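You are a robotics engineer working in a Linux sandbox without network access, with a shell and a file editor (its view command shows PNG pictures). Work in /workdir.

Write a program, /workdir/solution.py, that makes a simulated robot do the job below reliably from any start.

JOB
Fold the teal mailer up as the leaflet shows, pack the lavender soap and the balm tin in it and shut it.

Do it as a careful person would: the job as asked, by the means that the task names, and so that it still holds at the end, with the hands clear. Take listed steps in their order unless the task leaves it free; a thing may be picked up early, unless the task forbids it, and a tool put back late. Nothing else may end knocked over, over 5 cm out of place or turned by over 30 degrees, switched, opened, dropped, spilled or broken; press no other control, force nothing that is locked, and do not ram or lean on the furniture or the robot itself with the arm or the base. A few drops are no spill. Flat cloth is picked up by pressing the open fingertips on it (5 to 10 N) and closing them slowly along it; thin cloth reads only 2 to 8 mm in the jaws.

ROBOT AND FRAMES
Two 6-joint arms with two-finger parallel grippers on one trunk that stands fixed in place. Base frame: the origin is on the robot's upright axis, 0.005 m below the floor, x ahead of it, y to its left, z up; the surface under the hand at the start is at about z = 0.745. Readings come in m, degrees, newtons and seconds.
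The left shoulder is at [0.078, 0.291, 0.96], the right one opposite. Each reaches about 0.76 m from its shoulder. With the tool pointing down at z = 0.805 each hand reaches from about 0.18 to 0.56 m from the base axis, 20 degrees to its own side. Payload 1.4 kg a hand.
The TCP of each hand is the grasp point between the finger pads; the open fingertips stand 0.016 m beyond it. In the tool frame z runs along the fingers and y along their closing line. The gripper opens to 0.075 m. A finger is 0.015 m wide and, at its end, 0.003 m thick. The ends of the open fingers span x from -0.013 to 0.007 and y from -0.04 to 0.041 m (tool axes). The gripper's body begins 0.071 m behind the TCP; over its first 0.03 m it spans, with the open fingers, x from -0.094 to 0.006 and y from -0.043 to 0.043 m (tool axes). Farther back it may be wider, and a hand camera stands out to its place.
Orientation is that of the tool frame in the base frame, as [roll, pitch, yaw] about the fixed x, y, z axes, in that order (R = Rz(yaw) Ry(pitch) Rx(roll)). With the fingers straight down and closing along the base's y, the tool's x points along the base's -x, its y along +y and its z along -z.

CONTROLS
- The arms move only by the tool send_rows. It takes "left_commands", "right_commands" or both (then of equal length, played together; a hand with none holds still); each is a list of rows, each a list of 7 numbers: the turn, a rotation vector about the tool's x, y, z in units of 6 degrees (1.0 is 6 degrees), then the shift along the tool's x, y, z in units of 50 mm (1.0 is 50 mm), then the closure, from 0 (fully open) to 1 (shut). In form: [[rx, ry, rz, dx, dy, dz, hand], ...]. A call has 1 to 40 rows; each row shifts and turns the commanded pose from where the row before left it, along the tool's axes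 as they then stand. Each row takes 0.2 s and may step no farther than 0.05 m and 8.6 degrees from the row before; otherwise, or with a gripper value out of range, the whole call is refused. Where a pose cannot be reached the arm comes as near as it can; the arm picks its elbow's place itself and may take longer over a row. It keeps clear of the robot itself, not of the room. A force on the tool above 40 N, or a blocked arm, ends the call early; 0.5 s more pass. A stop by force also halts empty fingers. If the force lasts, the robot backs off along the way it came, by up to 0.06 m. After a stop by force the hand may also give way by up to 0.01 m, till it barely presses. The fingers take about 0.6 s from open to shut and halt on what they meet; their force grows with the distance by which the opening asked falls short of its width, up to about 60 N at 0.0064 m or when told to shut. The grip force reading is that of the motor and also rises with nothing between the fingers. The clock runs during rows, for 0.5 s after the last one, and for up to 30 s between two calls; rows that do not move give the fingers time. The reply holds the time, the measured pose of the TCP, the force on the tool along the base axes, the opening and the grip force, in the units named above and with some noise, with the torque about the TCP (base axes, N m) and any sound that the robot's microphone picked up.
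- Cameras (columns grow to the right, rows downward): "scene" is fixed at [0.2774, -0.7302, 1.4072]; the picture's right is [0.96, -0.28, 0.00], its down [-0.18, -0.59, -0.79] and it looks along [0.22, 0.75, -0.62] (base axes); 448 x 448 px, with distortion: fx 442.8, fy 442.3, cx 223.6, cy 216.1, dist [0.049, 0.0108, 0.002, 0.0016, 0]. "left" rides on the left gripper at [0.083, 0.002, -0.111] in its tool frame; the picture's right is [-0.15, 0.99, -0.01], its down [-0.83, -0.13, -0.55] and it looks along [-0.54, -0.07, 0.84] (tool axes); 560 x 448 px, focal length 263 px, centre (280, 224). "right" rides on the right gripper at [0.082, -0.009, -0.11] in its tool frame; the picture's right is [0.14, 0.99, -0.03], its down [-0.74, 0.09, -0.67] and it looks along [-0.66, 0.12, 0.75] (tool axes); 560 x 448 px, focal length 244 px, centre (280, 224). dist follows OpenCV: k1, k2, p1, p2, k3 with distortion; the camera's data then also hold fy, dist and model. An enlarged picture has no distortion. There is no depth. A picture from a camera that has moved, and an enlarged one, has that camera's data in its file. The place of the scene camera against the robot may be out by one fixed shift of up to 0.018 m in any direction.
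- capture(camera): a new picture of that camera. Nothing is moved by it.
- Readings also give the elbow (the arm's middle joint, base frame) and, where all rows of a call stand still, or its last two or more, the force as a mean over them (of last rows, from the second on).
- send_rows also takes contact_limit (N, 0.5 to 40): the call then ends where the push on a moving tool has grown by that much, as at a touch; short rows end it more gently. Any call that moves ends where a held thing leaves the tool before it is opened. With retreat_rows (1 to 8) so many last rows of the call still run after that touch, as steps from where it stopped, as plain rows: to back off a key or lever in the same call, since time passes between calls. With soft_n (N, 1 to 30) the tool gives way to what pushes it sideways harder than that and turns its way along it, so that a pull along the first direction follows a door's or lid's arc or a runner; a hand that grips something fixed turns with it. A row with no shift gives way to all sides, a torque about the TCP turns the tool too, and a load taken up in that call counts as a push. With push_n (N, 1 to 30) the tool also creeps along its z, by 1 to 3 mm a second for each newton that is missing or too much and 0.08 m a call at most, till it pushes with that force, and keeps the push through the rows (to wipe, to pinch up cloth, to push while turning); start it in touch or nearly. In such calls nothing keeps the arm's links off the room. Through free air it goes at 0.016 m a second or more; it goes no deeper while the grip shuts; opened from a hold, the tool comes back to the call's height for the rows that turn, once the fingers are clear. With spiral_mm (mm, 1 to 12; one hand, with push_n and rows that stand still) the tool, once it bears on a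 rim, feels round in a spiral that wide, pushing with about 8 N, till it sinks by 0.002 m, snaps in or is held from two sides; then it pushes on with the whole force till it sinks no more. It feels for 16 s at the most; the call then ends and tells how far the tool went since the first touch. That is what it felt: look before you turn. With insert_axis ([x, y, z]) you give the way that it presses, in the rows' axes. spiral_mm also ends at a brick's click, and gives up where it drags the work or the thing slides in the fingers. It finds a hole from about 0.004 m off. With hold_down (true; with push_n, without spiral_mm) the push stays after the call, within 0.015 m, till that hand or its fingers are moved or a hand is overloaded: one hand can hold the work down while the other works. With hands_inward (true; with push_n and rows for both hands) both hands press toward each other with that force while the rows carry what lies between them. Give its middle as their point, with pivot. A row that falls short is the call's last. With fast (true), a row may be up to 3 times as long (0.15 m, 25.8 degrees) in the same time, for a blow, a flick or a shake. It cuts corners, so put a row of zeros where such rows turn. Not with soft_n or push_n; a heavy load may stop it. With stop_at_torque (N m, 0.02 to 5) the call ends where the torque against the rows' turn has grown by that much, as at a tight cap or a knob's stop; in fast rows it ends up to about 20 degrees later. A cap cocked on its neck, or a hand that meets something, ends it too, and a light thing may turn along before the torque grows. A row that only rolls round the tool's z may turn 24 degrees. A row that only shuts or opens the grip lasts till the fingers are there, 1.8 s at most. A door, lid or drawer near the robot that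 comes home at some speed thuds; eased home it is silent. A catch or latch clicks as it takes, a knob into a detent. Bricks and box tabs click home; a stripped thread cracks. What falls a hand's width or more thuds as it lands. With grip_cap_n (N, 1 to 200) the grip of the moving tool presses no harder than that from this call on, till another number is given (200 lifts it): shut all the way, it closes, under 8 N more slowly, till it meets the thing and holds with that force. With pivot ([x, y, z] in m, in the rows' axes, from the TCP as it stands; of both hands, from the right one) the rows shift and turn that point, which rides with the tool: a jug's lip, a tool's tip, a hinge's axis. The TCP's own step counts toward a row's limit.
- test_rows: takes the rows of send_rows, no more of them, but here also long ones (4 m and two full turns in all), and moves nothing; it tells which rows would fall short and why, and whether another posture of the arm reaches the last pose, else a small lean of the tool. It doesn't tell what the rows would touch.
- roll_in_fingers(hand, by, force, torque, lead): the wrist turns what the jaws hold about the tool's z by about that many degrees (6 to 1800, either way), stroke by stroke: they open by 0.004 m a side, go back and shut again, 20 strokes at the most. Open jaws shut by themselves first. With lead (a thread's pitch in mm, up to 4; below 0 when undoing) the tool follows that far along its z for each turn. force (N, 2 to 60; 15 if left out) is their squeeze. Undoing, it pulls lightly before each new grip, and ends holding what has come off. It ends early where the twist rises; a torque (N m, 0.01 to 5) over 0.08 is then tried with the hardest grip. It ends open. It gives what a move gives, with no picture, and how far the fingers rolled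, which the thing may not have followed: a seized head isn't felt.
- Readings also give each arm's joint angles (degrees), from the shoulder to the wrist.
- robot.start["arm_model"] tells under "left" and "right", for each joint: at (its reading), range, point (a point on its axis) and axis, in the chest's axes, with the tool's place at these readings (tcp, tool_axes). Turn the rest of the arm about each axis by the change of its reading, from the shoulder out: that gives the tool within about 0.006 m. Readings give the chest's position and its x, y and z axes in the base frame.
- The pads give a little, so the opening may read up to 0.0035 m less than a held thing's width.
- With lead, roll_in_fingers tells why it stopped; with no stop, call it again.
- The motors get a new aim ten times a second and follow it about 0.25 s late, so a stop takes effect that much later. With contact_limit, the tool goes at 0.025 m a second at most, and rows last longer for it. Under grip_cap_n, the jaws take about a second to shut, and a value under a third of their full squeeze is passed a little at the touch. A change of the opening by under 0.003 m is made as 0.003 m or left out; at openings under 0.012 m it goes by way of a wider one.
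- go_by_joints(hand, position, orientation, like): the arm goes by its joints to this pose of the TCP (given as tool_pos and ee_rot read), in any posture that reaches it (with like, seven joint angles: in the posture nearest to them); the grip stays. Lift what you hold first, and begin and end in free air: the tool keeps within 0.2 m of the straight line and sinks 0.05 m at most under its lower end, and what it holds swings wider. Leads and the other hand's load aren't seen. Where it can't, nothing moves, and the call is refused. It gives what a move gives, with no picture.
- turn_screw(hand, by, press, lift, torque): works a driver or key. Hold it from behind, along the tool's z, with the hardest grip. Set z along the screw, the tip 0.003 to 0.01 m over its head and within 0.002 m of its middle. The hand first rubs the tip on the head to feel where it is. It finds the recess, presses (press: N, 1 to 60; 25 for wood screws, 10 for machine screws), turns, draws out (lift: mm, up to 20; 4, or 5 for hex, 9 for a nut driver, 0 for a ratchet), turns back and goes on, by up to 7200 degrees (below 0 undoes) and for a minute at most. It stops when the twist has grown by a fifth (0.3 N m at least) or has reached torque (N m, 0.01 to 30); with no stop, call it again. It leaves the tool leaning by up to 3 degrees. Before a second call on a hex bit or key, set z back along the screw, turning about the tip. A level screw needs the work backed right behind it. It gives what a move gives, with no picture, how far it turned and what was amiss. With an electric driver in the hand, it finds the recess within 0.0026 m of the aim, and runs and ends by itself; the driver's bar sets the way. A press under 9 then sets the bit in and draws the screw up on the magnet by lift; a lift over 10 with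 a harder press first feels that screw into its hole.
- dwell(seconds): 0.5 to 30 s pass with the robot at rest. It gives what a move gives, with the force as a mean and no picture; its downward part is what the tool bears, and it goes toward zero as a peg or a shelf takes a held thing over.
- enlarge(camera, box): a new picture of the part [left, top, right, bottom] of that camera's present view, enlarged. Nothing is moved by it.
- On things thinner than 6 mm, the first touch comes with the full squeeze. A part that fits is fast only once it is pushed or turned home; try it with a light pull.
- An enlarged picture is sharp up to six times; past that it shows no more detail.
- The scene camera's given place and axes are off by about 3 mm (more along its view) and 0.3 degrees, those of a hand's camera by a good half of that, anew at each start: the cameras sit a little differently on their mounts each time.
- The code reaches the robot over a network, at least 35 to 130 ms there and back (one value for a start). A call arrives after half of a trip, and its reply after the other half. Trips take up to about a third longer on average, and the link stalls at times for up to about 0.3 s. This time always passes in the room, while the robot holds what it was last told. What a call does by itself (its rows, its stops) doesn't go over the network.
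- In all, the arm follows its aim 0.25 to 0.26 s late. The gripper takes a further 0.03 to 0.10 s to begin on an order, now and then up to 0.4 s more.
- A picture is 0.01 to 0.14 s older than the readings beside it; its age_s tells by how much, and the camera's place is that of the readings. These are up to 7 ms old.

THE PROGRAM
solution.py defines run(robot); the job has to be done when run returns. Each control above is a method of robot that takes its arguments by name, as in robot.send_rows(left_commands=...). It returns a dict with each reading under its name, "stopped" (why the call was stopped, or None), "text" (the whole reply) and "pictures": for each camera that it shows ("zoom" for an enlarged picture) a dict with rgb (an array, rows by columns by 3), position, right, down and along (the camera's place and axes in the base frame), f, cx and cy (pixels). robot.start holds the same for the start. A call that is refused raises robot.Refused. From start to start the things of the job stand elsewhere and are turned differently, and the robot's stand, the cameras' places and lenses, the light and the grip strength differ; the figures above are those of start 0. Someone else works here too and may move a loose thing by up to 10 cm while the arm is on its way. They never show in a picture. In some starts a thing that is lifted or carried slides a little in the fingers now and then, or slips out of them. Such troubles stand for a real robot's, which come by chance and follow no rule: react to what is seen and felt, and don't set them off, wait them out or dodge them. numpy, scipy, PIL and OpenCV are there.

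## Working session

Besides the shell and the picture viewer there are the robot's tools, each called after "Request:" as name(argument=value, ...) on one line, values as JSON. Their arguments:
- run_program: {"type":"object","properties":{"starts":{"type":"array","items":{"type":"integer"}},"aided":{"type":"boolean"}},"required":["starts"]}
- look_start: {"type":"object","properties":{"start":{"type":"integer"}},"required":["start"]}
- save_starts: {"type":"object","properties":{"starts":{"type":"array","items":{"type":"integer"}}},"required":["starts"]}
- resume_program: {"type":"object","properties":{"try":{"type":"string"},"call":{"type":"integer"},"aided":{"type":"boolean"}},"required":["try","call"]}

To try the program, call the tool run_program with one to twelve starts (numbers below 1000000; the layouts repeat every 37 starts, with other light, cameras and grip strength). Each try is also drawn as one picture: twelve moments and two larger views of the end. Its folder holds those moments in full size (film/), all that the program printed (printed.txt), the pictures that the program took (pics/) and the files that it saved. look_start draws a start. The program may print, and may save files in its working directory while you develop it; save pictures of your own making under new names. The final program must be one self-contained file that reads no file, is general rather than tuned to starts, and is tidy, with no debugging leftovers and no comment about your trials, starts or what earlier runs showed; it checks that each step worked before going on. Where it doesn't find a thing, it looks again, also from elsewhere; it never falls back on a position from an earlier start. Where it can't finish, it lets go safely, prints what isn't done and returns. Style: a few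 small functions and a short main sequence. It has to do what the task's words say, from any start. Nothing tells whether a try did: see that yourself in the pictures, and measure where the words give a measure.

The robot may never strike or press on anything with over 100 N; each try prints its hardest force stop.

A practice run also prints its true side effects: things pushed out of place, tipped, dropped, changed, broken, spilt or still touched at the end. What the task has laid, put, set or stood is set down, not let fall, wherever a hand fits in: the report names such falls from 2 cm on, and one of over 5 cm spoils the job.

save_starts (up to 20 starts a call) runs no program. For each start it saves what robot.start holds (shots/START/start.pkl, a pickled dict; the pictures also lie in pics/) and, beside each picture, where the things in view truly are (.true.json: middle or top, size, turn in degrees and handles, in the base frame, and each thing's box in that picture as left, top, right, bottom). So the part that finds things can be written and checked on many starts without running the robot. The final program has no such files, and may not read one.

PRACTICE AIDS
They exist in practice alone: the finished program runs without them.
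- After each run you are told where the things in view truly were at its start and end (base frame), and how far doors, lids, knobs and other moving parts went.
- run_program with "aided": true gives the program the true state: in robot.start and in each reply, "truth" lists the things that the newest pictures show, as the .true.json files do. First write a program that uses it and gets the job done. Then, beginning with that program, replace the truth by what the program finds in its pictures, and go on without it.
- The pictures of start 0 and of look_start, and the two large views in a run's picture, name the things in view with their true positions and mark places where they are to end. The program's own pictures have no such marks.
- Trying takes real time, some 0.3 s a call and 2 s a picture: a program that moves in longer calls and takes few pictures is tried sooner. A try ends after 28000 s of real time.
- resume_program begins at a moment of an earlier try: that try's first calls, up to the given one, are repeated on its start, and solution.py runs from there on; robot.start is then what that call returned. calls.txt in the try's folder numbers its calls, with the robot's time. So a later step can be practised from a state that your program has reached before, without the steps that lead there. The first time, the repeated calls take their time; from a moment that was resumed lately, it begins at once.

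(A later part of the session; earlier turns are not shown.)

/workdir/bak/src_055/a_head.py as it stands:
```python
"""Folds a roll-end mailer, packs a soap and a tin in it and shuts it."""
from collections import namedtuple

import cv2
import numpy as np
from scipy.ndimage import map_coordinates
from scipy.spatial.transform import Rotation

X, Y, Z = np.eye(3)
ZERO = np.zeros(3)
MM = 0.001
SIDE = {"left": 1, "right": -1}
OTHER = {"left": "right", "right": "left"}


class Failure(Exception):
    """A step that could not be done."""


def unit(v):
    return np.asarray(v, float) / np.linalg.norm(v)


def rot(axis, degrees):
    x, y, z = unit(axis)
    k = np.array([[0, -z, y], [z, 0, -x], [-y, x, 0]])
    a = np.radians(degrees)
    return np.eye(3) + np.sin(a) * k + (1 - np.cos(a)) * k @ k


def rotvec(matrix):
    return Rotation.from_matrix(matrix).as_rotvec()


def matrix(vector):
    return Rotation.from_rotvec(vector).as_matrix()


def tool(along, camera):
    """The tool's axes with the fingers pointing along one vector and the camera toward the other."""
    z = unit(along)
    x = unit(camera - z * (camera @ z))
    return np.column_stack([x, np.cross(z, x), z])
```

View /workdir/tmp/sheet0.png

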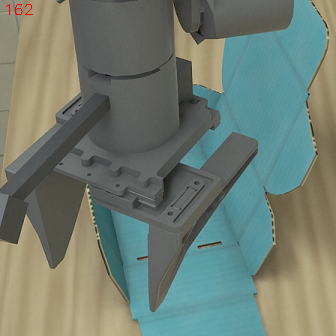

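```bash
cd /workdir && ls && cat solution.py && wc -l src/* dev/*.py
```

```text
bak
dev
pics
runs
shots
solution.py
src
start0
tmp
import sys; sys.path.insert(0,'/workdir/dev')
from dbg import *
def run(robot):
    d=Spy(robot,'034_start0/a'); rig=d.rig; eyes=TrueEyes(d)
    raise_front(rig,eyes,'left'); d.mark('a')
    raise_back(rig,eyes,'right'); d.mark('b')
    square_up(rig,eyes,'right'); fold_ears(rig,eyes,'left'); leave_lid(rig,eyes,'right'); d.snap(); d.mark('c')
    rig.swing('left',parked('left',eyes.box)); take_lid(rig,eyes,'left'); square_up(rig,eyes,'left'); fold_ears(rig,eyes,'right'); d.snap(); d.mark('d')
    trace(d,'roll_over','pinch_side','press_ridge',chunk=12,snap=True)
    first_side(rig,eyes,'right'); d.mark('e')
    second_side(rig,eyes,'left'); d.mark('f')
   45 src/a_head.py
  266 src/b_arm.py
   75 src/c_mailer.py
  294 src/e_ops.py
    3 dev/build.py
   24 dev/calib.py
  112 dev/dbg.py
   64 dev/geo.py
   25 dev/kin.py
  137 dev/lib.py
   66 dev/model.py
  680 dev/sol.py
 1791 total
```

```bash
cd /workdir && cat src/a_head.py src/b_arm.py src/c_mailer.py
```

```text
"""Folds a roll-end mailer, packs a soap and a tin in it and shuts it."""
import re
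from collections import namedtuple
from contextlib import suppress

import cv2
import numpy as np
from scipy.ndimage import map_coordinates
from scipy.spatial.transform import Rotation

X, Y, Z = np.eye(3)
ZERO = np.zeros(3)
MM = 0.001
SIDE = {"left": 1, "right": -1}
OTHER = {"left": "right", "right": "left"}


class Failure(Exception):
    """A step that could not be done."""


def unit(v):
    return np.asarray(v, float) / np.linalg.norm(v)


def rot(axis, degrees):
    x, y, z = unit(axis)
    k = np.array([[0, -z, y], [z, 0, -x], [-y, x, 0]])
    a = np.radians(degrees)
    return np.eye(3) + np.sin(a) * k + (1 - np.cos(a)) * k @ k


def rotvec(matrix):
    return Rotation.from_matrix(matrix).as_rotvec()


def matrix(vector):
    return Rotation.from_rotvec(vector).as_matrix()


def tool(along, camera):
    """The tool's axes with the fingers pointing along one vector and the camera toward the other."""
    z = unit(along)
    x = unit(camera - z * (camera @ z))
    return np.column_stack([x, np.cross(z, x), z])


# ---------------------------------------------------------------- arms

# A waypoint: fingertips' place, tool axes, jaw opening (mm), and the load to exert there.
Way = namedtuple("Way", "tip axes gap force torque", defaults=(None, None, ZERO, ZERO))


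class Arm:
    """One arm: its kinematics, the errors of its readings, and rows that allow for its soft joints."""

    JOINTS = [0, 1, 3, 4, 5, 6]
    TIP = np.array([0, 0, 0.016])
    STIFFNESS = np.array([80, 80, 80, 10, 10, 10.0])
    IDLE_FRICTION = np.array([0.6, 0.36, 0.42, 0.15, 0.165, 0.14])
    LOAD_FRICTION = np.array([0.18, 0.18, 0.18, 0.1, 0.12, 0.12])
    USUAL_ERRORS = np.r_[np.zeros(6), -0.15, 0.04, 0.04, 0.3, 0.1, 0.3, 0.1, 0.3]

    def __init__(self, name, start):
        model, chest = start["arm_model"][name], np.array([0, 0, 0.96])
        self.name = name
        self.zero = np.radians(model["at"])[self.JOINTS]
        self.limits = np.radians(model["range"])[self.JOINTS] + [0.03, -0.03]
        self.limits[2, 0] = np.radians(21)
        self.points = np.array(model["point"])[self.JOINTS] + chest
        self.axes = [unit(model["axis"][j]) for j in self.JOINTS]
        self.tcp = np.array(model["tcp"]) + chest
        self.tool = matrix(rotvec(np.array(model["tool_axes"]).T))
        self.errors, self.mount = self.USUAL_ERRORS, np.zeros(6)
        self.gap = 75
        self.read(start)
        self.give_in()
        self.command = self.pose

    def read(self, reply):
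        self.pose = (np.array(reply[self.name + "_tool_pos"]),
                     Rotation.from_euler("xyz", reply[self.name + "_ee_rot"], degrees=True).as_matrix())
        self.angles = reply[self.name + "_joint angles"]
        self.q = self.inverse(*self.pose, np.radians(self.angles)[self.JOINTS])
        self.opening = reply[self.name + "_finger_gap"] / MM
        self.force = np.array(reply[self.name + "_wrist_force"])

    def give_in(self):
        """Takes the measured pose as the goal."""
        self.wanted, self.goal = (*self.pose, self.gap), self.q.copy()
        self.heading, self.trim, self.load = np.zeros((3, 6))

    def forward(self, q):
        """The TCP, the tool's axes, and each joint's point and axis."""
        turn, shift, points, axes = np.eye(3), np.zeros(3), [], []
        for axis, point, angle in zip(self.axes, self.points, np.degrees(q - self.zero)):
            points.append(turn @ point + shift)
            axes.append(turn @ axis)
            turn = turn @ rot(axis, angle)
            shift = points[-1] - turn @ point
        return turn @ self.tcp + shift, turn @ self.tool, np.array(points), np.array(axes)

    def jacobian(self, q):
        tcp, frame, points, axes = self.forward(q)
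        return np.vstack([np.cross(axes, tcp + frame @ self.TIP - points).T, axes.T])

    def inverse(self, tcp, frame, q):
        q = np.array(q, float)
        for _ in range(40):
            now, turned, points, axes = self.forward(q)
            miss = np.r_[tcp - now, rotvec(frame @ turned.T)]
            if np.abs(miss).max() < 1e-6:
                break
            jac = np.vstack([np.cross(axes, now - points).T, axes.T])
            step = np.linalg.solve(jac.T @ jac + 1e-7 * np.eye(6), jac.T @ miss)
            q += step * min(1, 0.4 / np.abs(step).max())
        return q

    def gravity(self, q):
        """The torque of the arm's weight on each joint."""
        tcp, frame, p, axes = self.forward(q)
        centres = np.array([(p[1] + p[2]) / 2, (p[2] + p[3]) / 2, p[4], p[5], tcp + frame @ [-0.04, 0, -0.09]])
        weights = 9.8 * np.array([1.5, 1, 0.45, 0.4, 0.7])
        moments = np.array([weights[max(j - 1, 0):] @ (centres[max(j - 1, 0):] - p[j]) for j in range(6)])
        return moments[:, 0] * axes[:, 1] - moments[:, 1] * axes[:, 0]

    def error_terms(self, q, heading):
        """How offsets, backlash and sag under gravity turn the joints away from their readings."""
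        load = self.gravity(q)
        return np.radians(np.hstack([np.eye(6), np.diag(heading)[:, :1], np.diag(load)[:, 1:5],
                                     np.diag(np.tanh(load / 0.05))[:, 3:]]))

    def corrected(self, q, heading):
        tcp, frame = self.forward(q + self.error_terms(q, heading) @ self.errors)[:2]
        return Way(tcp + frame @ self.TIP, frame)

    @property
    def now(self):
        return self.corrected(self.q, self.heading)

    @property
    def aim(self):
        return self.corrected(self.goal, np.zeros(6))

    def solve(self, tip, frame, near=None):
        """The joint readings at which the fingertips are truly at this pose."""
        if near is None:
            out = tip - 0.25 * frame[:, 2] - self.points[0]
            near = np.r_[np.arctan2(out[1], out[0]), np.radians([35, 95, 45, 90, 0])]
            twist = self.forward(near)[1].T @ frame
            near[5] = np.arctan2(twist[1, 0] - twist[0, 1], twist[0, 0] + twist[1, 1]) * self.axes[5] @ self.tool[:, 2]
        q = true = self.inverse(tip - frame @ self.TIP, frame, near)
        for _ in range(2):
            q = true - self.error_terms(q, np.zeros(6)) @ self.errors
        return q

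    def margin(self, tip, frame):
        """Degrees left to the nearest joint limit at this pose; below zero it is out of reach."""
        q = self.solve(tip, frame)
        if np.linalg.norm(self.corrected(q, np.zeros(6)).tip - tip) > 3 * MM:
            return -90
        return self.leeway(q)

    def leeway(self, q):
        return np.degrees(min((q - self.limits[:, 0]).min(), (self.limits[:, 1] - q).min()))

    def order(self, q):
        """The pose to command so that the joints get to q against their friction and the load."""
        heading = np.clip(self.heading + (q - self.goal) / np.radians(0.1), -1, 1)
        self.trim = self.trim * np.clip(1 - np.abs(heading - self.heading), 0, 1) * np.exp(-np.abs(q - self.goal) / 0.2)
        self.heading, self.goal = heading, q
        torque = self.jacobian(q).T @ self.load
        friction = self.IDLE_FRICTION + self.LOAD_FRICTION * np.abs(torque - self.gravity(q))
        lead = (torque + friction * heading) / self.STIFFNESS + self.trim
        self.wanted = (*self.forward(np.clip(q + lead, *self.limits.T))[:2], self.gap)
        return self.wanted

    def nudge(self):
        """An order that takes up what the joints have stopped short of their goal."""
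        miss = self.goal - self.q
        miss[0] -= np.radians(self.errors[6]) * self.heading[0]
        off = np.abs(miss) > np.radians(0.1)
        self.trim = np.where(off, np.where(np.sign(miss) == self.heading, self.trim + 0.8 * miss, 0), self.trim)
        self.heading = np.where(off, np.sign(miss), self.heading)
        return self.order(self.goal)

    def row(self, tcp, frame, gap):
        """The row toward an order, no longer than a row may be."""
        place, axes = self.command
        turn, shift = rotvec(axes.T @ frame), axes.T @ (tcp - place)
        part = 1 / max(1, np.linalg.norm(turn) / np.radians(8.5), np.linalg.norm(shift) / 0.049)
        self.command = (place + axes @ shift * part, axes @ matrix(turn * part))
        return [float(v) for v in (*np.degrees(turn * part) / 6, *shift * part / 0.05, 1 - gap / 75)]

    @property
    def behind(self):
        return not all(np.allclose(a, b) for a, b in zip(self.command, self.wanted))


class Rig:
    """Both arms, moved through waypoints."""

    def __init__(self, robot):
        self.robot, self.clicks = robot, 0
        self.arms = {hand: Arm(hand, robot.start) for hand in SIDE}

    def __getitem__(self, hand):
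        return self.arms[hand]

    def read(self, reply):
        for arm in self.arms.values():
            arm.read(reply)
        self.clicks += reply.get("heard", "").count("click")

    def play(self, orders, **options):
        """One call; gives why it ended early, if it did."""
        reply = self.robot.send_rows(**{hand + "_commands": [self[hand].row(*order) for order in some]
                                        for hand, some in orders.items()}, **options)
        self.read(reply)
        trouble = reply["stopped"] or next((str(reply[key]) for key in reply if "out of reach" in key), None)
        if trouble:
            self.anchor()
        return trouble

    def anchor(self):
        """Sets the commanded poses anew, after an early end has left them unknown."""
        for hand, arm in self.arms.items():
            place, axes = arm.command = arm.pose
            angles = Rotation.from_matrix(axes).as_euler("xyz", degrees=True)
            with suppress(self.robot.Refused):
                self.read(self.robot.go_by_joints(hand=hand, position=place.tolist(), orientation=angles.tolist(),
                                                  like=arm.angles))

    def send(self, orders, **options):
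        """Plays the orders, going on after harmless interruptions; tells whether they ran to their end."""
        setbacks = 0
        while orders and setbacks < 6:
            trouble = self.play({hand: some[:40] for hand, some in orders.items()}, **options)
            options, done = {}, 40
            if trouble:
                setbacks += 1
                row = re.search(r"row (\d+)", trouble)
                if not row or "stopped" in trouble and "left the tool" not in trouble:
                    break
                done = int(row[1]) + (0 if "stopped" in trouble else setbacks)
            count = max(map(len, orders.values())) - done
            orders = {hand: orders.get(hand, [])[done:] or [arm.wanted] * max(count, 1)
                      for hand, arm in self.arms.items() if arm.behind or hand in orders and count > 0}
        for hand in orders:
            self[hand].give_in()
        return not orders

    def move_both(self, paths, step=25, turn=6, **options):
        """Moves the hands in straight lines and in step, by at most so many mm and degrees a row."""
        orders = {hand: [] for hand in paths}
        for ways in zip(*paths.values()):
            legs, count = [], 1
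            for hand, way in zip(paths, ways):
                arm, start = self[hand], self[hand].aim
                shift = ZERO if way.tip is None else way.tip - start.tip
                twist = ZERO if way.axes is None else rotvec(start.axes.T @ way.axes)
                arm.gap = arm.gap if way.gap is None else way.gap
                legs.append((arm, start, shift, twist, arm.load, np.r_[way.force, way.torque]))
                count = max(count, np.linalg.norm(shift) / MM / step, np.degrees(np.linalg.norm(twist)) / turn)
            for arm, start, shift, twist, before, after in legs:
                for t in np.linspace(0, 1, int(np.ceil(count - 0.05)) + 1)[1:]:
                    arm.load = before + t * (after - before)
                    q = arm.solve(start.tip + t * shift, start.axes @ matrix(t * twist), arm.goal)
                    if arm.leeway(q) < -4:
                        raise Failure(f"the {arm.name} hand cannot reach {start.tip + t * shift}")
                    orders[arm.name].append(arm.order(q))
        return self.send(orders, **options)

    def move(self, hand, *ways, **options):
        return self.move_both({hand: ways}, **options)

    def swing_both(self, paths):
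        """Moves the hands through free air by their joints."""
        orders = {hand: [] for hand in paths}
        for ways in zip(*paths.values()):
            legs = [(self[hand], self[hand].goal, self[hand].solve(way.tip, way.axes), way.gap)
                    for hand, way in zip(paths, ways)]
            count = 1
            for arm, start, end, _ in legs:
                poses = [arm.forward(start + t * (end - start)) for t in np.linspace(0, 1, 5)]
                for a, b in zip(poses, poses[1:]):
                    count = max(count, 4 * np.linalg.norm(b[0] - a[0]) / 0.035,
                                4 * np.degrees(np.linalg.norm(rotvec(a[1].T @ b[1]))) / 7.5)
            for arm, start, end, gap in legs:
                arm.gap, arm.load = arm.gap if gap is None else gap, np.zeros(6)
                orders[arm.name] += map(arm.order, np.linspace(start, end, int(count) + 2)[1:])
        return self.send(orders)

    def swing(self, hand, *ways):
        return self.swing_both({hand: ways})

    def shift(self, hand, by, gap=None, **options):
        return self.move(hand, Way(self[hand].aim.tip + by, gap=gap), **options)

    def settle(self, *hands, within=1.2):
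        for _ in range(3):
            late = [h for h in hands if np.linalg.norm(self[h].now.tip - self[h].aim.tip) > within * MM]
            if late:
                self.send({hand: [self[hand].nudge()] for hand in late})

    def jaws(self, hand, gap, **options):
        """Opens or shuts the jaws where they are; gives the opening that they reach."""
        arm = self[hand]
        arm.gap, arm.wanted = gap, (*arm.wanted[:2], gap)
        self.send({hand: [arm.wanted]}, **options)
        return arm.opening


# ---------------------------------------------------------------- the mailer's shape

def cut_out():
    """The blank's panels: parent, a point on the crease, the crease's axis, and the outline (mm).

    x runs to the mailer's right and y toward its lid. A side panel's name ends in the sign of its x.
    """
    def whole(half):
        return half + [(-x, y) for x, y in half[::-1]]

    panels = {
        "base": (None, None, None, whole([(88.3, -56.5), (88.3, 56.5)])),
        "front": ("base", -56.5 * Y, -X, whole([(4, -111.3), (9, -115), (11, -121.5), (85, -121.5), (85, -56.5)])),
        "back": ("base", 56.5 * Y, X, whole([(85, 56.5), (85, 121.4)])),
        "lid": ("back", 121.4 * Y, X, whole([(77, 121.4), (77, 231.1)])),
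        "tuck": ("lid", 231.1 * Y, X,
                 whole([(72.3, 231.1), (72.3, 270), (70.5, 278), (66.5, 284.5), (60, 288.7), (52, 290.3)])),
    }
    ear = [(85, 60), (134, 60), (137.5, 64), (137.5, 103.5), (113, 117.3), (85, 119.3)]
    for s in (1, -1):
        for name, parent, crease, outline in (
                ("front ear", "front", 85, [(x, -y) for x, y in ear[::-1]]),
                ("back ear", "back", 85, ear),
                ("outer", "base", 88.3, [(88.3, -57.8), (153.3, -57.8), (153.3, 57.8), (88.3, 57.8)]),
                ("top", ("outer", s), 153.3, [(153.3, -53.5), (160, -53.5), (160, 53.5), (153.3, 53.5)]),
                ("inner", ("top", s), 160, [(160, -53.3), (223.5, -50.5), (223.5, 50.5), (160, 53.3)]),
                ("wing", "lid", 77, [(77, 124.5), (95, 130), (104, 135.6), (116, 147.3), (132.7, 171),
                                     (132.7, 205.3), (77, 224.5)])):
            panels[name, s] = (parent, s * crease * X, -s * Y, [(s * x, y) for x, y in outline][::s])
    return panels


PANELS = cut_out()


class Mailer:
    """Where the mailer is, and how far each crease is folded (degrees)."""

    def __init__(self, centre, yaw, folds=(), tilt=np.eye(3)):
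        self.centre, self.yaw, self.folds, self.tilt = np.array(centre, float), yaw, dict(folds), tilt

    def folded(self, folds):
        return Mailer(self.centre, self.yaw, {**self.folds, **folds}, self.tilt)

    def tipped(self, point, axis, angle):
        """The mailer turned about a line that is given in its own axes."""
        tilt = self.tilt @ rot(axis, angle)
        return Mailer(self.at(*point) - rot(Z, self.yaw) @ tilt @ point * MM, self.yaw, self.folds, tilt)

    def frame(self, panel="base"):
        parent, crease, axis, _ = PANELS[panel]
        if parent is None:
            return rot(Z, self.yaw) @ self.tilt, self.centre
        axes, origin = self.frame(parent)
        turned = axes @ rot(axis, self.folds.get(panel, 0))
        return turned, origin + (axes - turned) @ crease * MM

    def axes(self, panel="base"):
        return self.frame(panel)[0]

    def at(self, x, y, z=0, panel="base"):
        """Where a point of the flat blank (mm) is when it rides with that panel."""
        axes, origin = self.frame(panel)
        return origin + axes @ np.array([x, y, z]) * MM


def on_blank(x, y):
    return any(cv2.pointPolygonTest(np.float32(panel[3]), (x, y), False) >= 0 for panel in PANELS.values())


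# Places well inside the flat blank's outline.
SPOTS = MM * np.array([(x, y, 0) for x in range(-210, 211, 15) for y in range(-105, 280, 15)
                       if all(on_blank(x + i, y + j) for i in (-12, 12) for j in (-12, 12))])
```

```bash
cd /workdir && cat src/e_ops.py
```

```text
# ---------------------------------------------------------------- steps

def wrap(degrees):
    return (degrees + 180) % 360 - 180


def reaching(arm, tip, gap=None, force=ZERO):
    """A waypoint with the fingers down, leaning out from the shoulder as far as the reach asks."""
    out = (tip - arm.points[0]) * [1, 1, 0]
    lean = np.clip((np.linalg.norm(out) - 0.34) / 0.3, 0, 0.65)
    return Way(tip, tool(lean * unit(out) - np.sqrt(1 - lean ** 2) * Z, -out), gap, force)


def back_off(way, distance):
    """The waypoint drawn back along its fingers (mm)."""
    return Way(way.tip - way.axes[:, 2] * distance * MM, way.axes, way.gap)


def raised(way, height):
    return Way(way.tip + height * MM * Z, way.axes, way.gap)


def slide(rig, box, goal):
    """Drags the flat blank under a fingertip of each hand, set as far apart as they can be."""
    turn = wrap(goal.yaw - box.yaw)
    tracks = np.array([box.centre + t * (goal.centre - box.centre) + SPOTS @ rot(Z, box.yaw + t * turn).T
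                       for t in np.linspace(0, 1, 9)])
    stray = np.maximum(np.abs(tracks[..., 0] - 0.41).max(0) - 0.1, 0)
    paths = {}
    for hand, s in SIDE.items():
        tips = tracks[:, np.argmax(s * tracks[4, :, 1] - 5 * stray)]
        paths[hand] = [reaching(rig[hand], tip, 0, 4.5 * unit(ahead + 1e-6) - 8 * Z)
                       for tip, ahead in zip(tips, np.gradient(tips, axis=0))]
    rig.swing_both({hand: [raised(ways[0], 90)] for hand, ways in paths.items()})
    rig.move_both({hand: [raised(ways[0], height) for height in (12, 6, 0)] for hand, ways in paths.items()})
    rig.move_both(paths, step=12)
    rig.move_both({hand: [raised(rig[hand].now, height) for height in (-4, 4, 90)] for hand in SIDE})


def line_up(rig, eyes):
    """Slides the blank to the middle with its lid to one side; gives the hand at its front."""
    hand = "left" if np.cos(np.radians(eyes.box.yaw)) < 0 else "right"
    for _ in range(6):
        box = eyes.box
        turn = wrap(90 + SIDE[hand] * 75 - box.yaw)
        goal = Mailer(box.centre * Z, box.yaw + turn / np.ceil(abs(turn) / 55 + 0.01))
        span = SPOTS @ goal.axes().T
        goal.centre += 0.365 * X - (span.max(0) + span.min(0)) / 2
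        if abs(turn) < 7 and np.linalg.norm(goal.centre - box.centre) < 20 * MM:
            return hand
        slide(rig, box, goal)
        eyes.look(goal)
    raise Failure("the blank does not slide into place")


def hold_down(rig, hand, way):
    rig.swing(hand, raised(way, 110))
    rig.move(hand, raised(way, 10))
    rig.move(hand, raised(way, 0), way._replace(force=way.force * Z), step=4)


def let_go(rig, hand, height=110):
    rig.move(hand, *[raised(rig[hand].now, h) for h in (-3, 5, height)])


def pry(rig, hand, holder, crease, edge, angle, push):
    """Presses a fingertip against a flat flap's edge and lifts it about its crease."""
    out = unit(edge - crease)
    axis = np.cross(out, Z)
    axes = tool(-Z, -np.sign(axis[0]) * axis)
    foot = edge - 1.5 * MM * Z
    beside = Way(foot + 7 * MM * out, axes, 0)
    rig.swing(hand, raised(beside, 70))
    rig.move(hand, raised(beside, 10), step=12)
    rig.settle(hand)
    rig.move(hand, beside, beside._replace(force=-Z), step=2)
    foot = foot - 0.32 * push * MM * out
    rig.move_both({hand: [Way(beside.tip - 4 * MM * out, force=-3 * out - Z), Way(foot, force=-push * out - Z)],
                   OTHER[hand]: [holder, holder._replace(force=holder.force + 0.4 * push * out)]}, step=1)
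    arc = [Way(crease + rot(axis, a) @ (foot - crease), rot(axis, a / 3) @ axes, 0,
               push * rot(axis, a) @ (min(a / 30, 0.33) * Z - out)) for a in np.linspace(0, angle, 30)]
    rig.move(hand, *arc, step=3)
    tip = rig[hand].now.tip
    rig.move(hand, Way(tip), Way(tip + 30 * MM * unit(tip - crease)), step=10)


def face_grip(box, panel, s, x, y, z=0, gap=0, lean=0.36):
    """The jaws across a panel at the front or the lid's end, coming over its free edge from side s."""
    near = s * X
    return Way(box.at(x, y, z, panel), box.axes(panel) @ tool(-np.sign(y) * Y - lean * near, near), gap)


def raise_front(rig, eyes, hand):
    box, s = eyes.box, SIDE[hand]
    x = -28 * s
    holder = Way(box.at(x, 0), box.axes() @ rot(X, -40) @ tool(-Z, s * X), 0, -26 * Z)
    hold_down(rig, OTHER[hand], holder)
    box = eyes.look(box)
    pry(rig, hand, holder, box.at(x, -56.5), box.at(x, -121.5), 45, 14)
    box = eyes.look(box.folded({"front": 12}))
    grip = face_grip(box.folded({"front": 30}), "front", s, x, -91, 8, 30)

    def lower_tip(y, z):
        return Way(box.at(x + 8 * s, y + 7.5, z + 13), grip.axes, 30)

    rig.move(hand, lower_tip(-150, 50), lower_tip(-135, 6))
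    rig.settle(hand)
    rig.move(hand, lower_tip(-128, 2), lower_tip(-108, 2), lower_tip(-100, 16), grip, step=6)
    rig.jaws(hand, 0, grip_cap_n=40)
    let_go(rig, OTHER[hand])
    rig.swing(OTHER[hand], parked(OTHER[hand], box))
    rig.move(hand, *[face_grip(box.folded({"front": a}), "front", s, x, -91)._replace(force=-4 * Z)
                     for a in (*range(35, 156, 10), *range(140, 79, -20))])
    box = Mailer([0.365, 0.045 * s, box.centre[2]], 90 + 103 * s, {"front": 72})
    rig.move(hand, face_grip(box, "front", s, x, -91), step=10, turn=4)
    eyes.look(box)


def parked(hand, box):
    s = SIDE[hand]
    return Way(np.array([0.3, s * 0.3, box.centre[2] + 0.2]), tool(-Z, s * Y - X), 75)


def raise_back(rig, eyes, hand):
    box, holder, s = eyes.box, OTHER[hand], -SIDE[hand]
    pry(rig, hand, rig[holder].aim._replace(force=-6 * Z), box.at(-25 * s, 121.4), box.at(-25 * s, 290.3), 50, 6)
    box = eyes.look(box.folded({"lid": 15}))

    def grip(back, lid, push=0, press=0, gap=0):
        bent = box.folded({"back": back, "lid": lid})
        way, force = face_grip(bent, "lid", s, 42 * s, 212, 0, gap, 0.9), box.axes() @ [0, -push, -press]
        return way._replace(force=force, torque=np.cross(bent.at(0, 121.4, 0, "back") - way.tip, force))

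    start = grip(0, 25, gap=75)
    outside = start._replace(tip=start.tip + box.axes() @ [40 * s, 85, 0] * MM)
    rig.swing(hand, raised(outside, 40))
    rig.move(hand, raised(outside, 6), raised(start, 6), step=12)
    rig.move(hand, start._replace(gap=20))
    rig.jaws(hand, 0, grip_cap_n=50)
    stages = [(10, 20, 2, 0), (20, 15, 6, 0), (30, 10, 9, 0), (45, 5, 9, 1), (60, 0, 8, 1), (90, 0, 5, 1), (105, 0, 5, 2),
              (120, -8, 5, 3), (135, -20, 4, 5), (145, -34, 2, 8), (125, -15, 1, 3), (100, -5, 0, 1), (76, 10, 0, 0)]
    ways = [grip(*stage) for stage in stages]
    stays = [face_grip(box.folded({"front": np.interp(back, [74, 110], [72, 52])}), "front", s, -28 * s, -91)
             ._replace(force=box.axes() @ [0, 0.4 * push * (back < 80), -3]) for back, _, push, _ in stages]
    rig.move_both({hand: ways, holder: stays}, step=10)
    release(rig, holder, box)
    eyes.look(box.folded({"back": 76, "lid": 10}))


def release(rig, hand, box):
    rig.jaws(hand, 40)
    rig.move(hand, back_off(rig[hand].aim, 100))
    rig.swing(hand, parked(hand, box))


def lid_grip(box, hand, gap=0, force=ZERO):
    """The jaws over the lid's corner, with the lid's end of the mailer away from the robot."""
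    s = -SIDE[hand]
    return face_grip(box, "lid", s, 42 * s, 212, 0, gap, 0.9)._replace(force=box.axes() @ force)


def take_lid(rig, eyes, hand):
    way = lid_grip(eyes.box, hand, 60)
    rig.swing(hand, back_off(way, 110))
    rig.move(hand, way, step=15)
    rig.jaws(hand, 0, grip_cap_n=50)


def square_up(rig, eyes, hand):
    """Carries the mailer by its lid to the working place."""
    box = Mailer([0.385, 0, eyes.box.centre[2]], -90, {**eyes.box.folds, "back": 80, "lid": 5})
    rig.move(hand, lid_grip(box, hand), step=10, turn=4)
    rig.settle(hand)
    rig.move(hand, lid_grip(box, hand, force=-8 * Z))
    return eyes.look(box)


def leave_lid(rig, eyes, hand):
    box = eyes.box
    rig.move(hand, lid_grip(box.folded({"back": 80, "lid": 35}), hand, force=-6 * Z),
             lid_grip(box.folded({"back": 74, "lid": 16}), hand), step=10)
    release(rig, hand, box)
    eyes.look(box.folded({"back": 72, "lid": 14}))


def fold_ears(rig, eyes, hand):
    box, s = eyes.box, -SIDE[hand]

    def finger(tip, turn=0):
        return Way(tip, box.axes() @ tool(-s * X - 0.65 * Z + (0.1 + turn / 450) * Y, s * X), 0)

    for wall, y in (("front", -95), ("back", 95)):
        ear = (wall + " ear", s)
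        path = [finger(box.folded({ear: a}).at(s * (128 - a / 20), y, -5, ear), a) for a in range(-20, 146, 15)]
        rig.swing(hand, finger(path[0].tip + box.axes() @ [50 * s, 0, 20] * MM))
        rig.move(hand, *path, step=8)
        rig.shift(hand, box.axes() @ [120 * s, 0, 10] * MM)
        box = box.folded({ear: 66})
        if wall == "front":
            push = [finger(box.folded({wall: a}).at(x * s, -106, -4, wall), 90)
                    for x, a in ((170, 35), (70, 35), (70, 60), (70, 85), (70, 45), (170, 45))]
            rig.move(hand, *push, step=12)
    eyes.look(box)


def side_way(box, s, out, height, tilt, gap, lean=45, press=0):
    """The jaws across a side wall, with the inner fingertip so far out from its foot and so high (mm)."""
    upright = box.axes() @ rot(Y, s * tilt)
    tip = box.at(s * (88.3 + out), 25, height) + upright @ X * s * gap / 2 * MM
    return Way(tip, upright @ rot(X, lean) @ tool(-Z, -Y), gap, -press * Z)


def roll_over(rig, box, hand, lifted, held):
    """Slips a finger under a side that the other hand lifts, and rolls it up and over the ears."""
    s, holder = -SIDE[hand], OTHER[hand]
    rig.move(holder, lifted, step=10)
    rig.swing(hand, side_way(box, s, 170, 70, 50, 0, 25))
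    rig.move(hand, side_way(box, s, 155, 7, 50, 0, 25))
    rig.settle(hand)
    rig.move(hand, side_way(box, s, 150, 5, 50, 0, 25), side_way(box, s, 115, 5, 50, 0, 25), step=8)
    rig.move(holder, held._replace(force=ZERO), held, step=10)
    arc = [side_way(box, s, 113 * np.cos(np.radians(a)), 113 * np.sin(np.radians(a)), np.interp(a, [45, 85], [50, 25]), 0,
                    np.interp(a, [15, 45], [25, 45])) for a in range(15, 106, 10)]
    opening = [side_way(box, s, -29, 109, 25, gap) for gap in range(5, 76, 5)]
    rig.move(hand, *arc, *opening, step=10)
    rig.move(hand, *[side_way(box, s, *stage) for stage in (
        (-42, 97, 25, 75), (-50, 85, 25, 75), (-53, 72, 25, 68), (-53, 60, 22, 62), (-51, 50, 18, 58), (-45, 40, 13, 50),
        (-38, 30, 8, 42))], step=4)


def pinch_side(rig, box, hand):
    """Squeezes the inner wall against the outer one, following the jaws as they shut."""
    gap = rig.jaws(hand, 0, grip_cap_n=60)
    for _ in range(20):
        rig.move(hand, *[side_way(box, -SIDE[hand], 1.5 - gap, 24, (gap - 9) / 5, gap, press=8)._replace(gap=0)] * 6, step=4)
        if gap < 11:
            return
        gap = rig[hand].opening
    raise Failure("an inner side wall does not roll down")


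def press_ridge(rig, box, hand):
    """Presses the rolled wall down with the palm, the jaws loose around it, till its tabs click."""
    rig.jaws(hand, 15)
    for press in (4, 10, 15, 20, 20):
        way = side_way(box, -SIDE[hand], -9.5, 15, 0, 12, press=press)
        rig.move(hand, *[way._replace(torque=np.cross(-0.08 * way.axes[:, 2], way.force))] * 5, step=3)
        if rig.clicks:
            break
    rig.move(hand, side_way(box, -SIDE[hand], -9.5, 24, 0, 12), step=4)
    if not rig.clicks:
        raise Failure("the tabs of a side wall do not click")


def first_side(rig, eyes, hand):
    box, s, holder = eyes.box.folded({"back": 90, "lid": -4}), -SIDE[hand], OTHER[hand]
    rig.clicks = 0
    roll_over(rig, box, hand, lid_grip(box.folded({"back": 72}).tipped(-56.5 * Y, X, 18), holder),
              lid_grip(box, holder, force=np.array([0, -1.5, -10])))
    pinch_side(rig, box, hand)
    rig.jaws(hand, 0, grip_cap_n=20)
    rig.move(holder, rig[holder].now)
    release(rig, holder, box)
    box = eyes.look(box)

    def push(angle, depth, force=0):
        way = face_grip(box.folded({"front": angle}), "front", -s, -30 * s, -108, depth, 0, 1)
        return way._replace(force=force * box.axes() @ Y)

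    rig.swing(holder, back_off(push(80, -20), 60))
    rig.move(holder, push(80, -20), push(80, -10))
    rig.move(holder, push(82, -4), push(92, -4, 2), *[push(92, -4, 4)] * 4, push(92, -4, 1), step=2)
    press_ridge(rig, box, hand)
    rig.move(holder, push(80, -20), back_off(push(80, -20), 100))
    eyes.look(box)


def second_side(rig, eyes, hand):
    box, s, holder = eyes.box, -SIDE[hand], OTHER[hand]

    def hold(box, press=0):
        return side_way(box, -s, -3.4, 24, 0, 0, press=press)

    rig.jaws(holder, 0, grip_cap_n=40)
    box = Mailer([0.385, 0, box.centre[2]], -90, box.folds)
    rig.move(holder, hold(box), step=8)
    box = eyes.look(box)
    rig.clicks = 0
    roll_over(rig, box, hand, hold(box.tipped(-90 * s * X, -s * Y, 6)), hold(box, 8))
    pinch_side(rig, box, hand)
    press_ridge(rig, box, hand)
    eyes.look(box)
```

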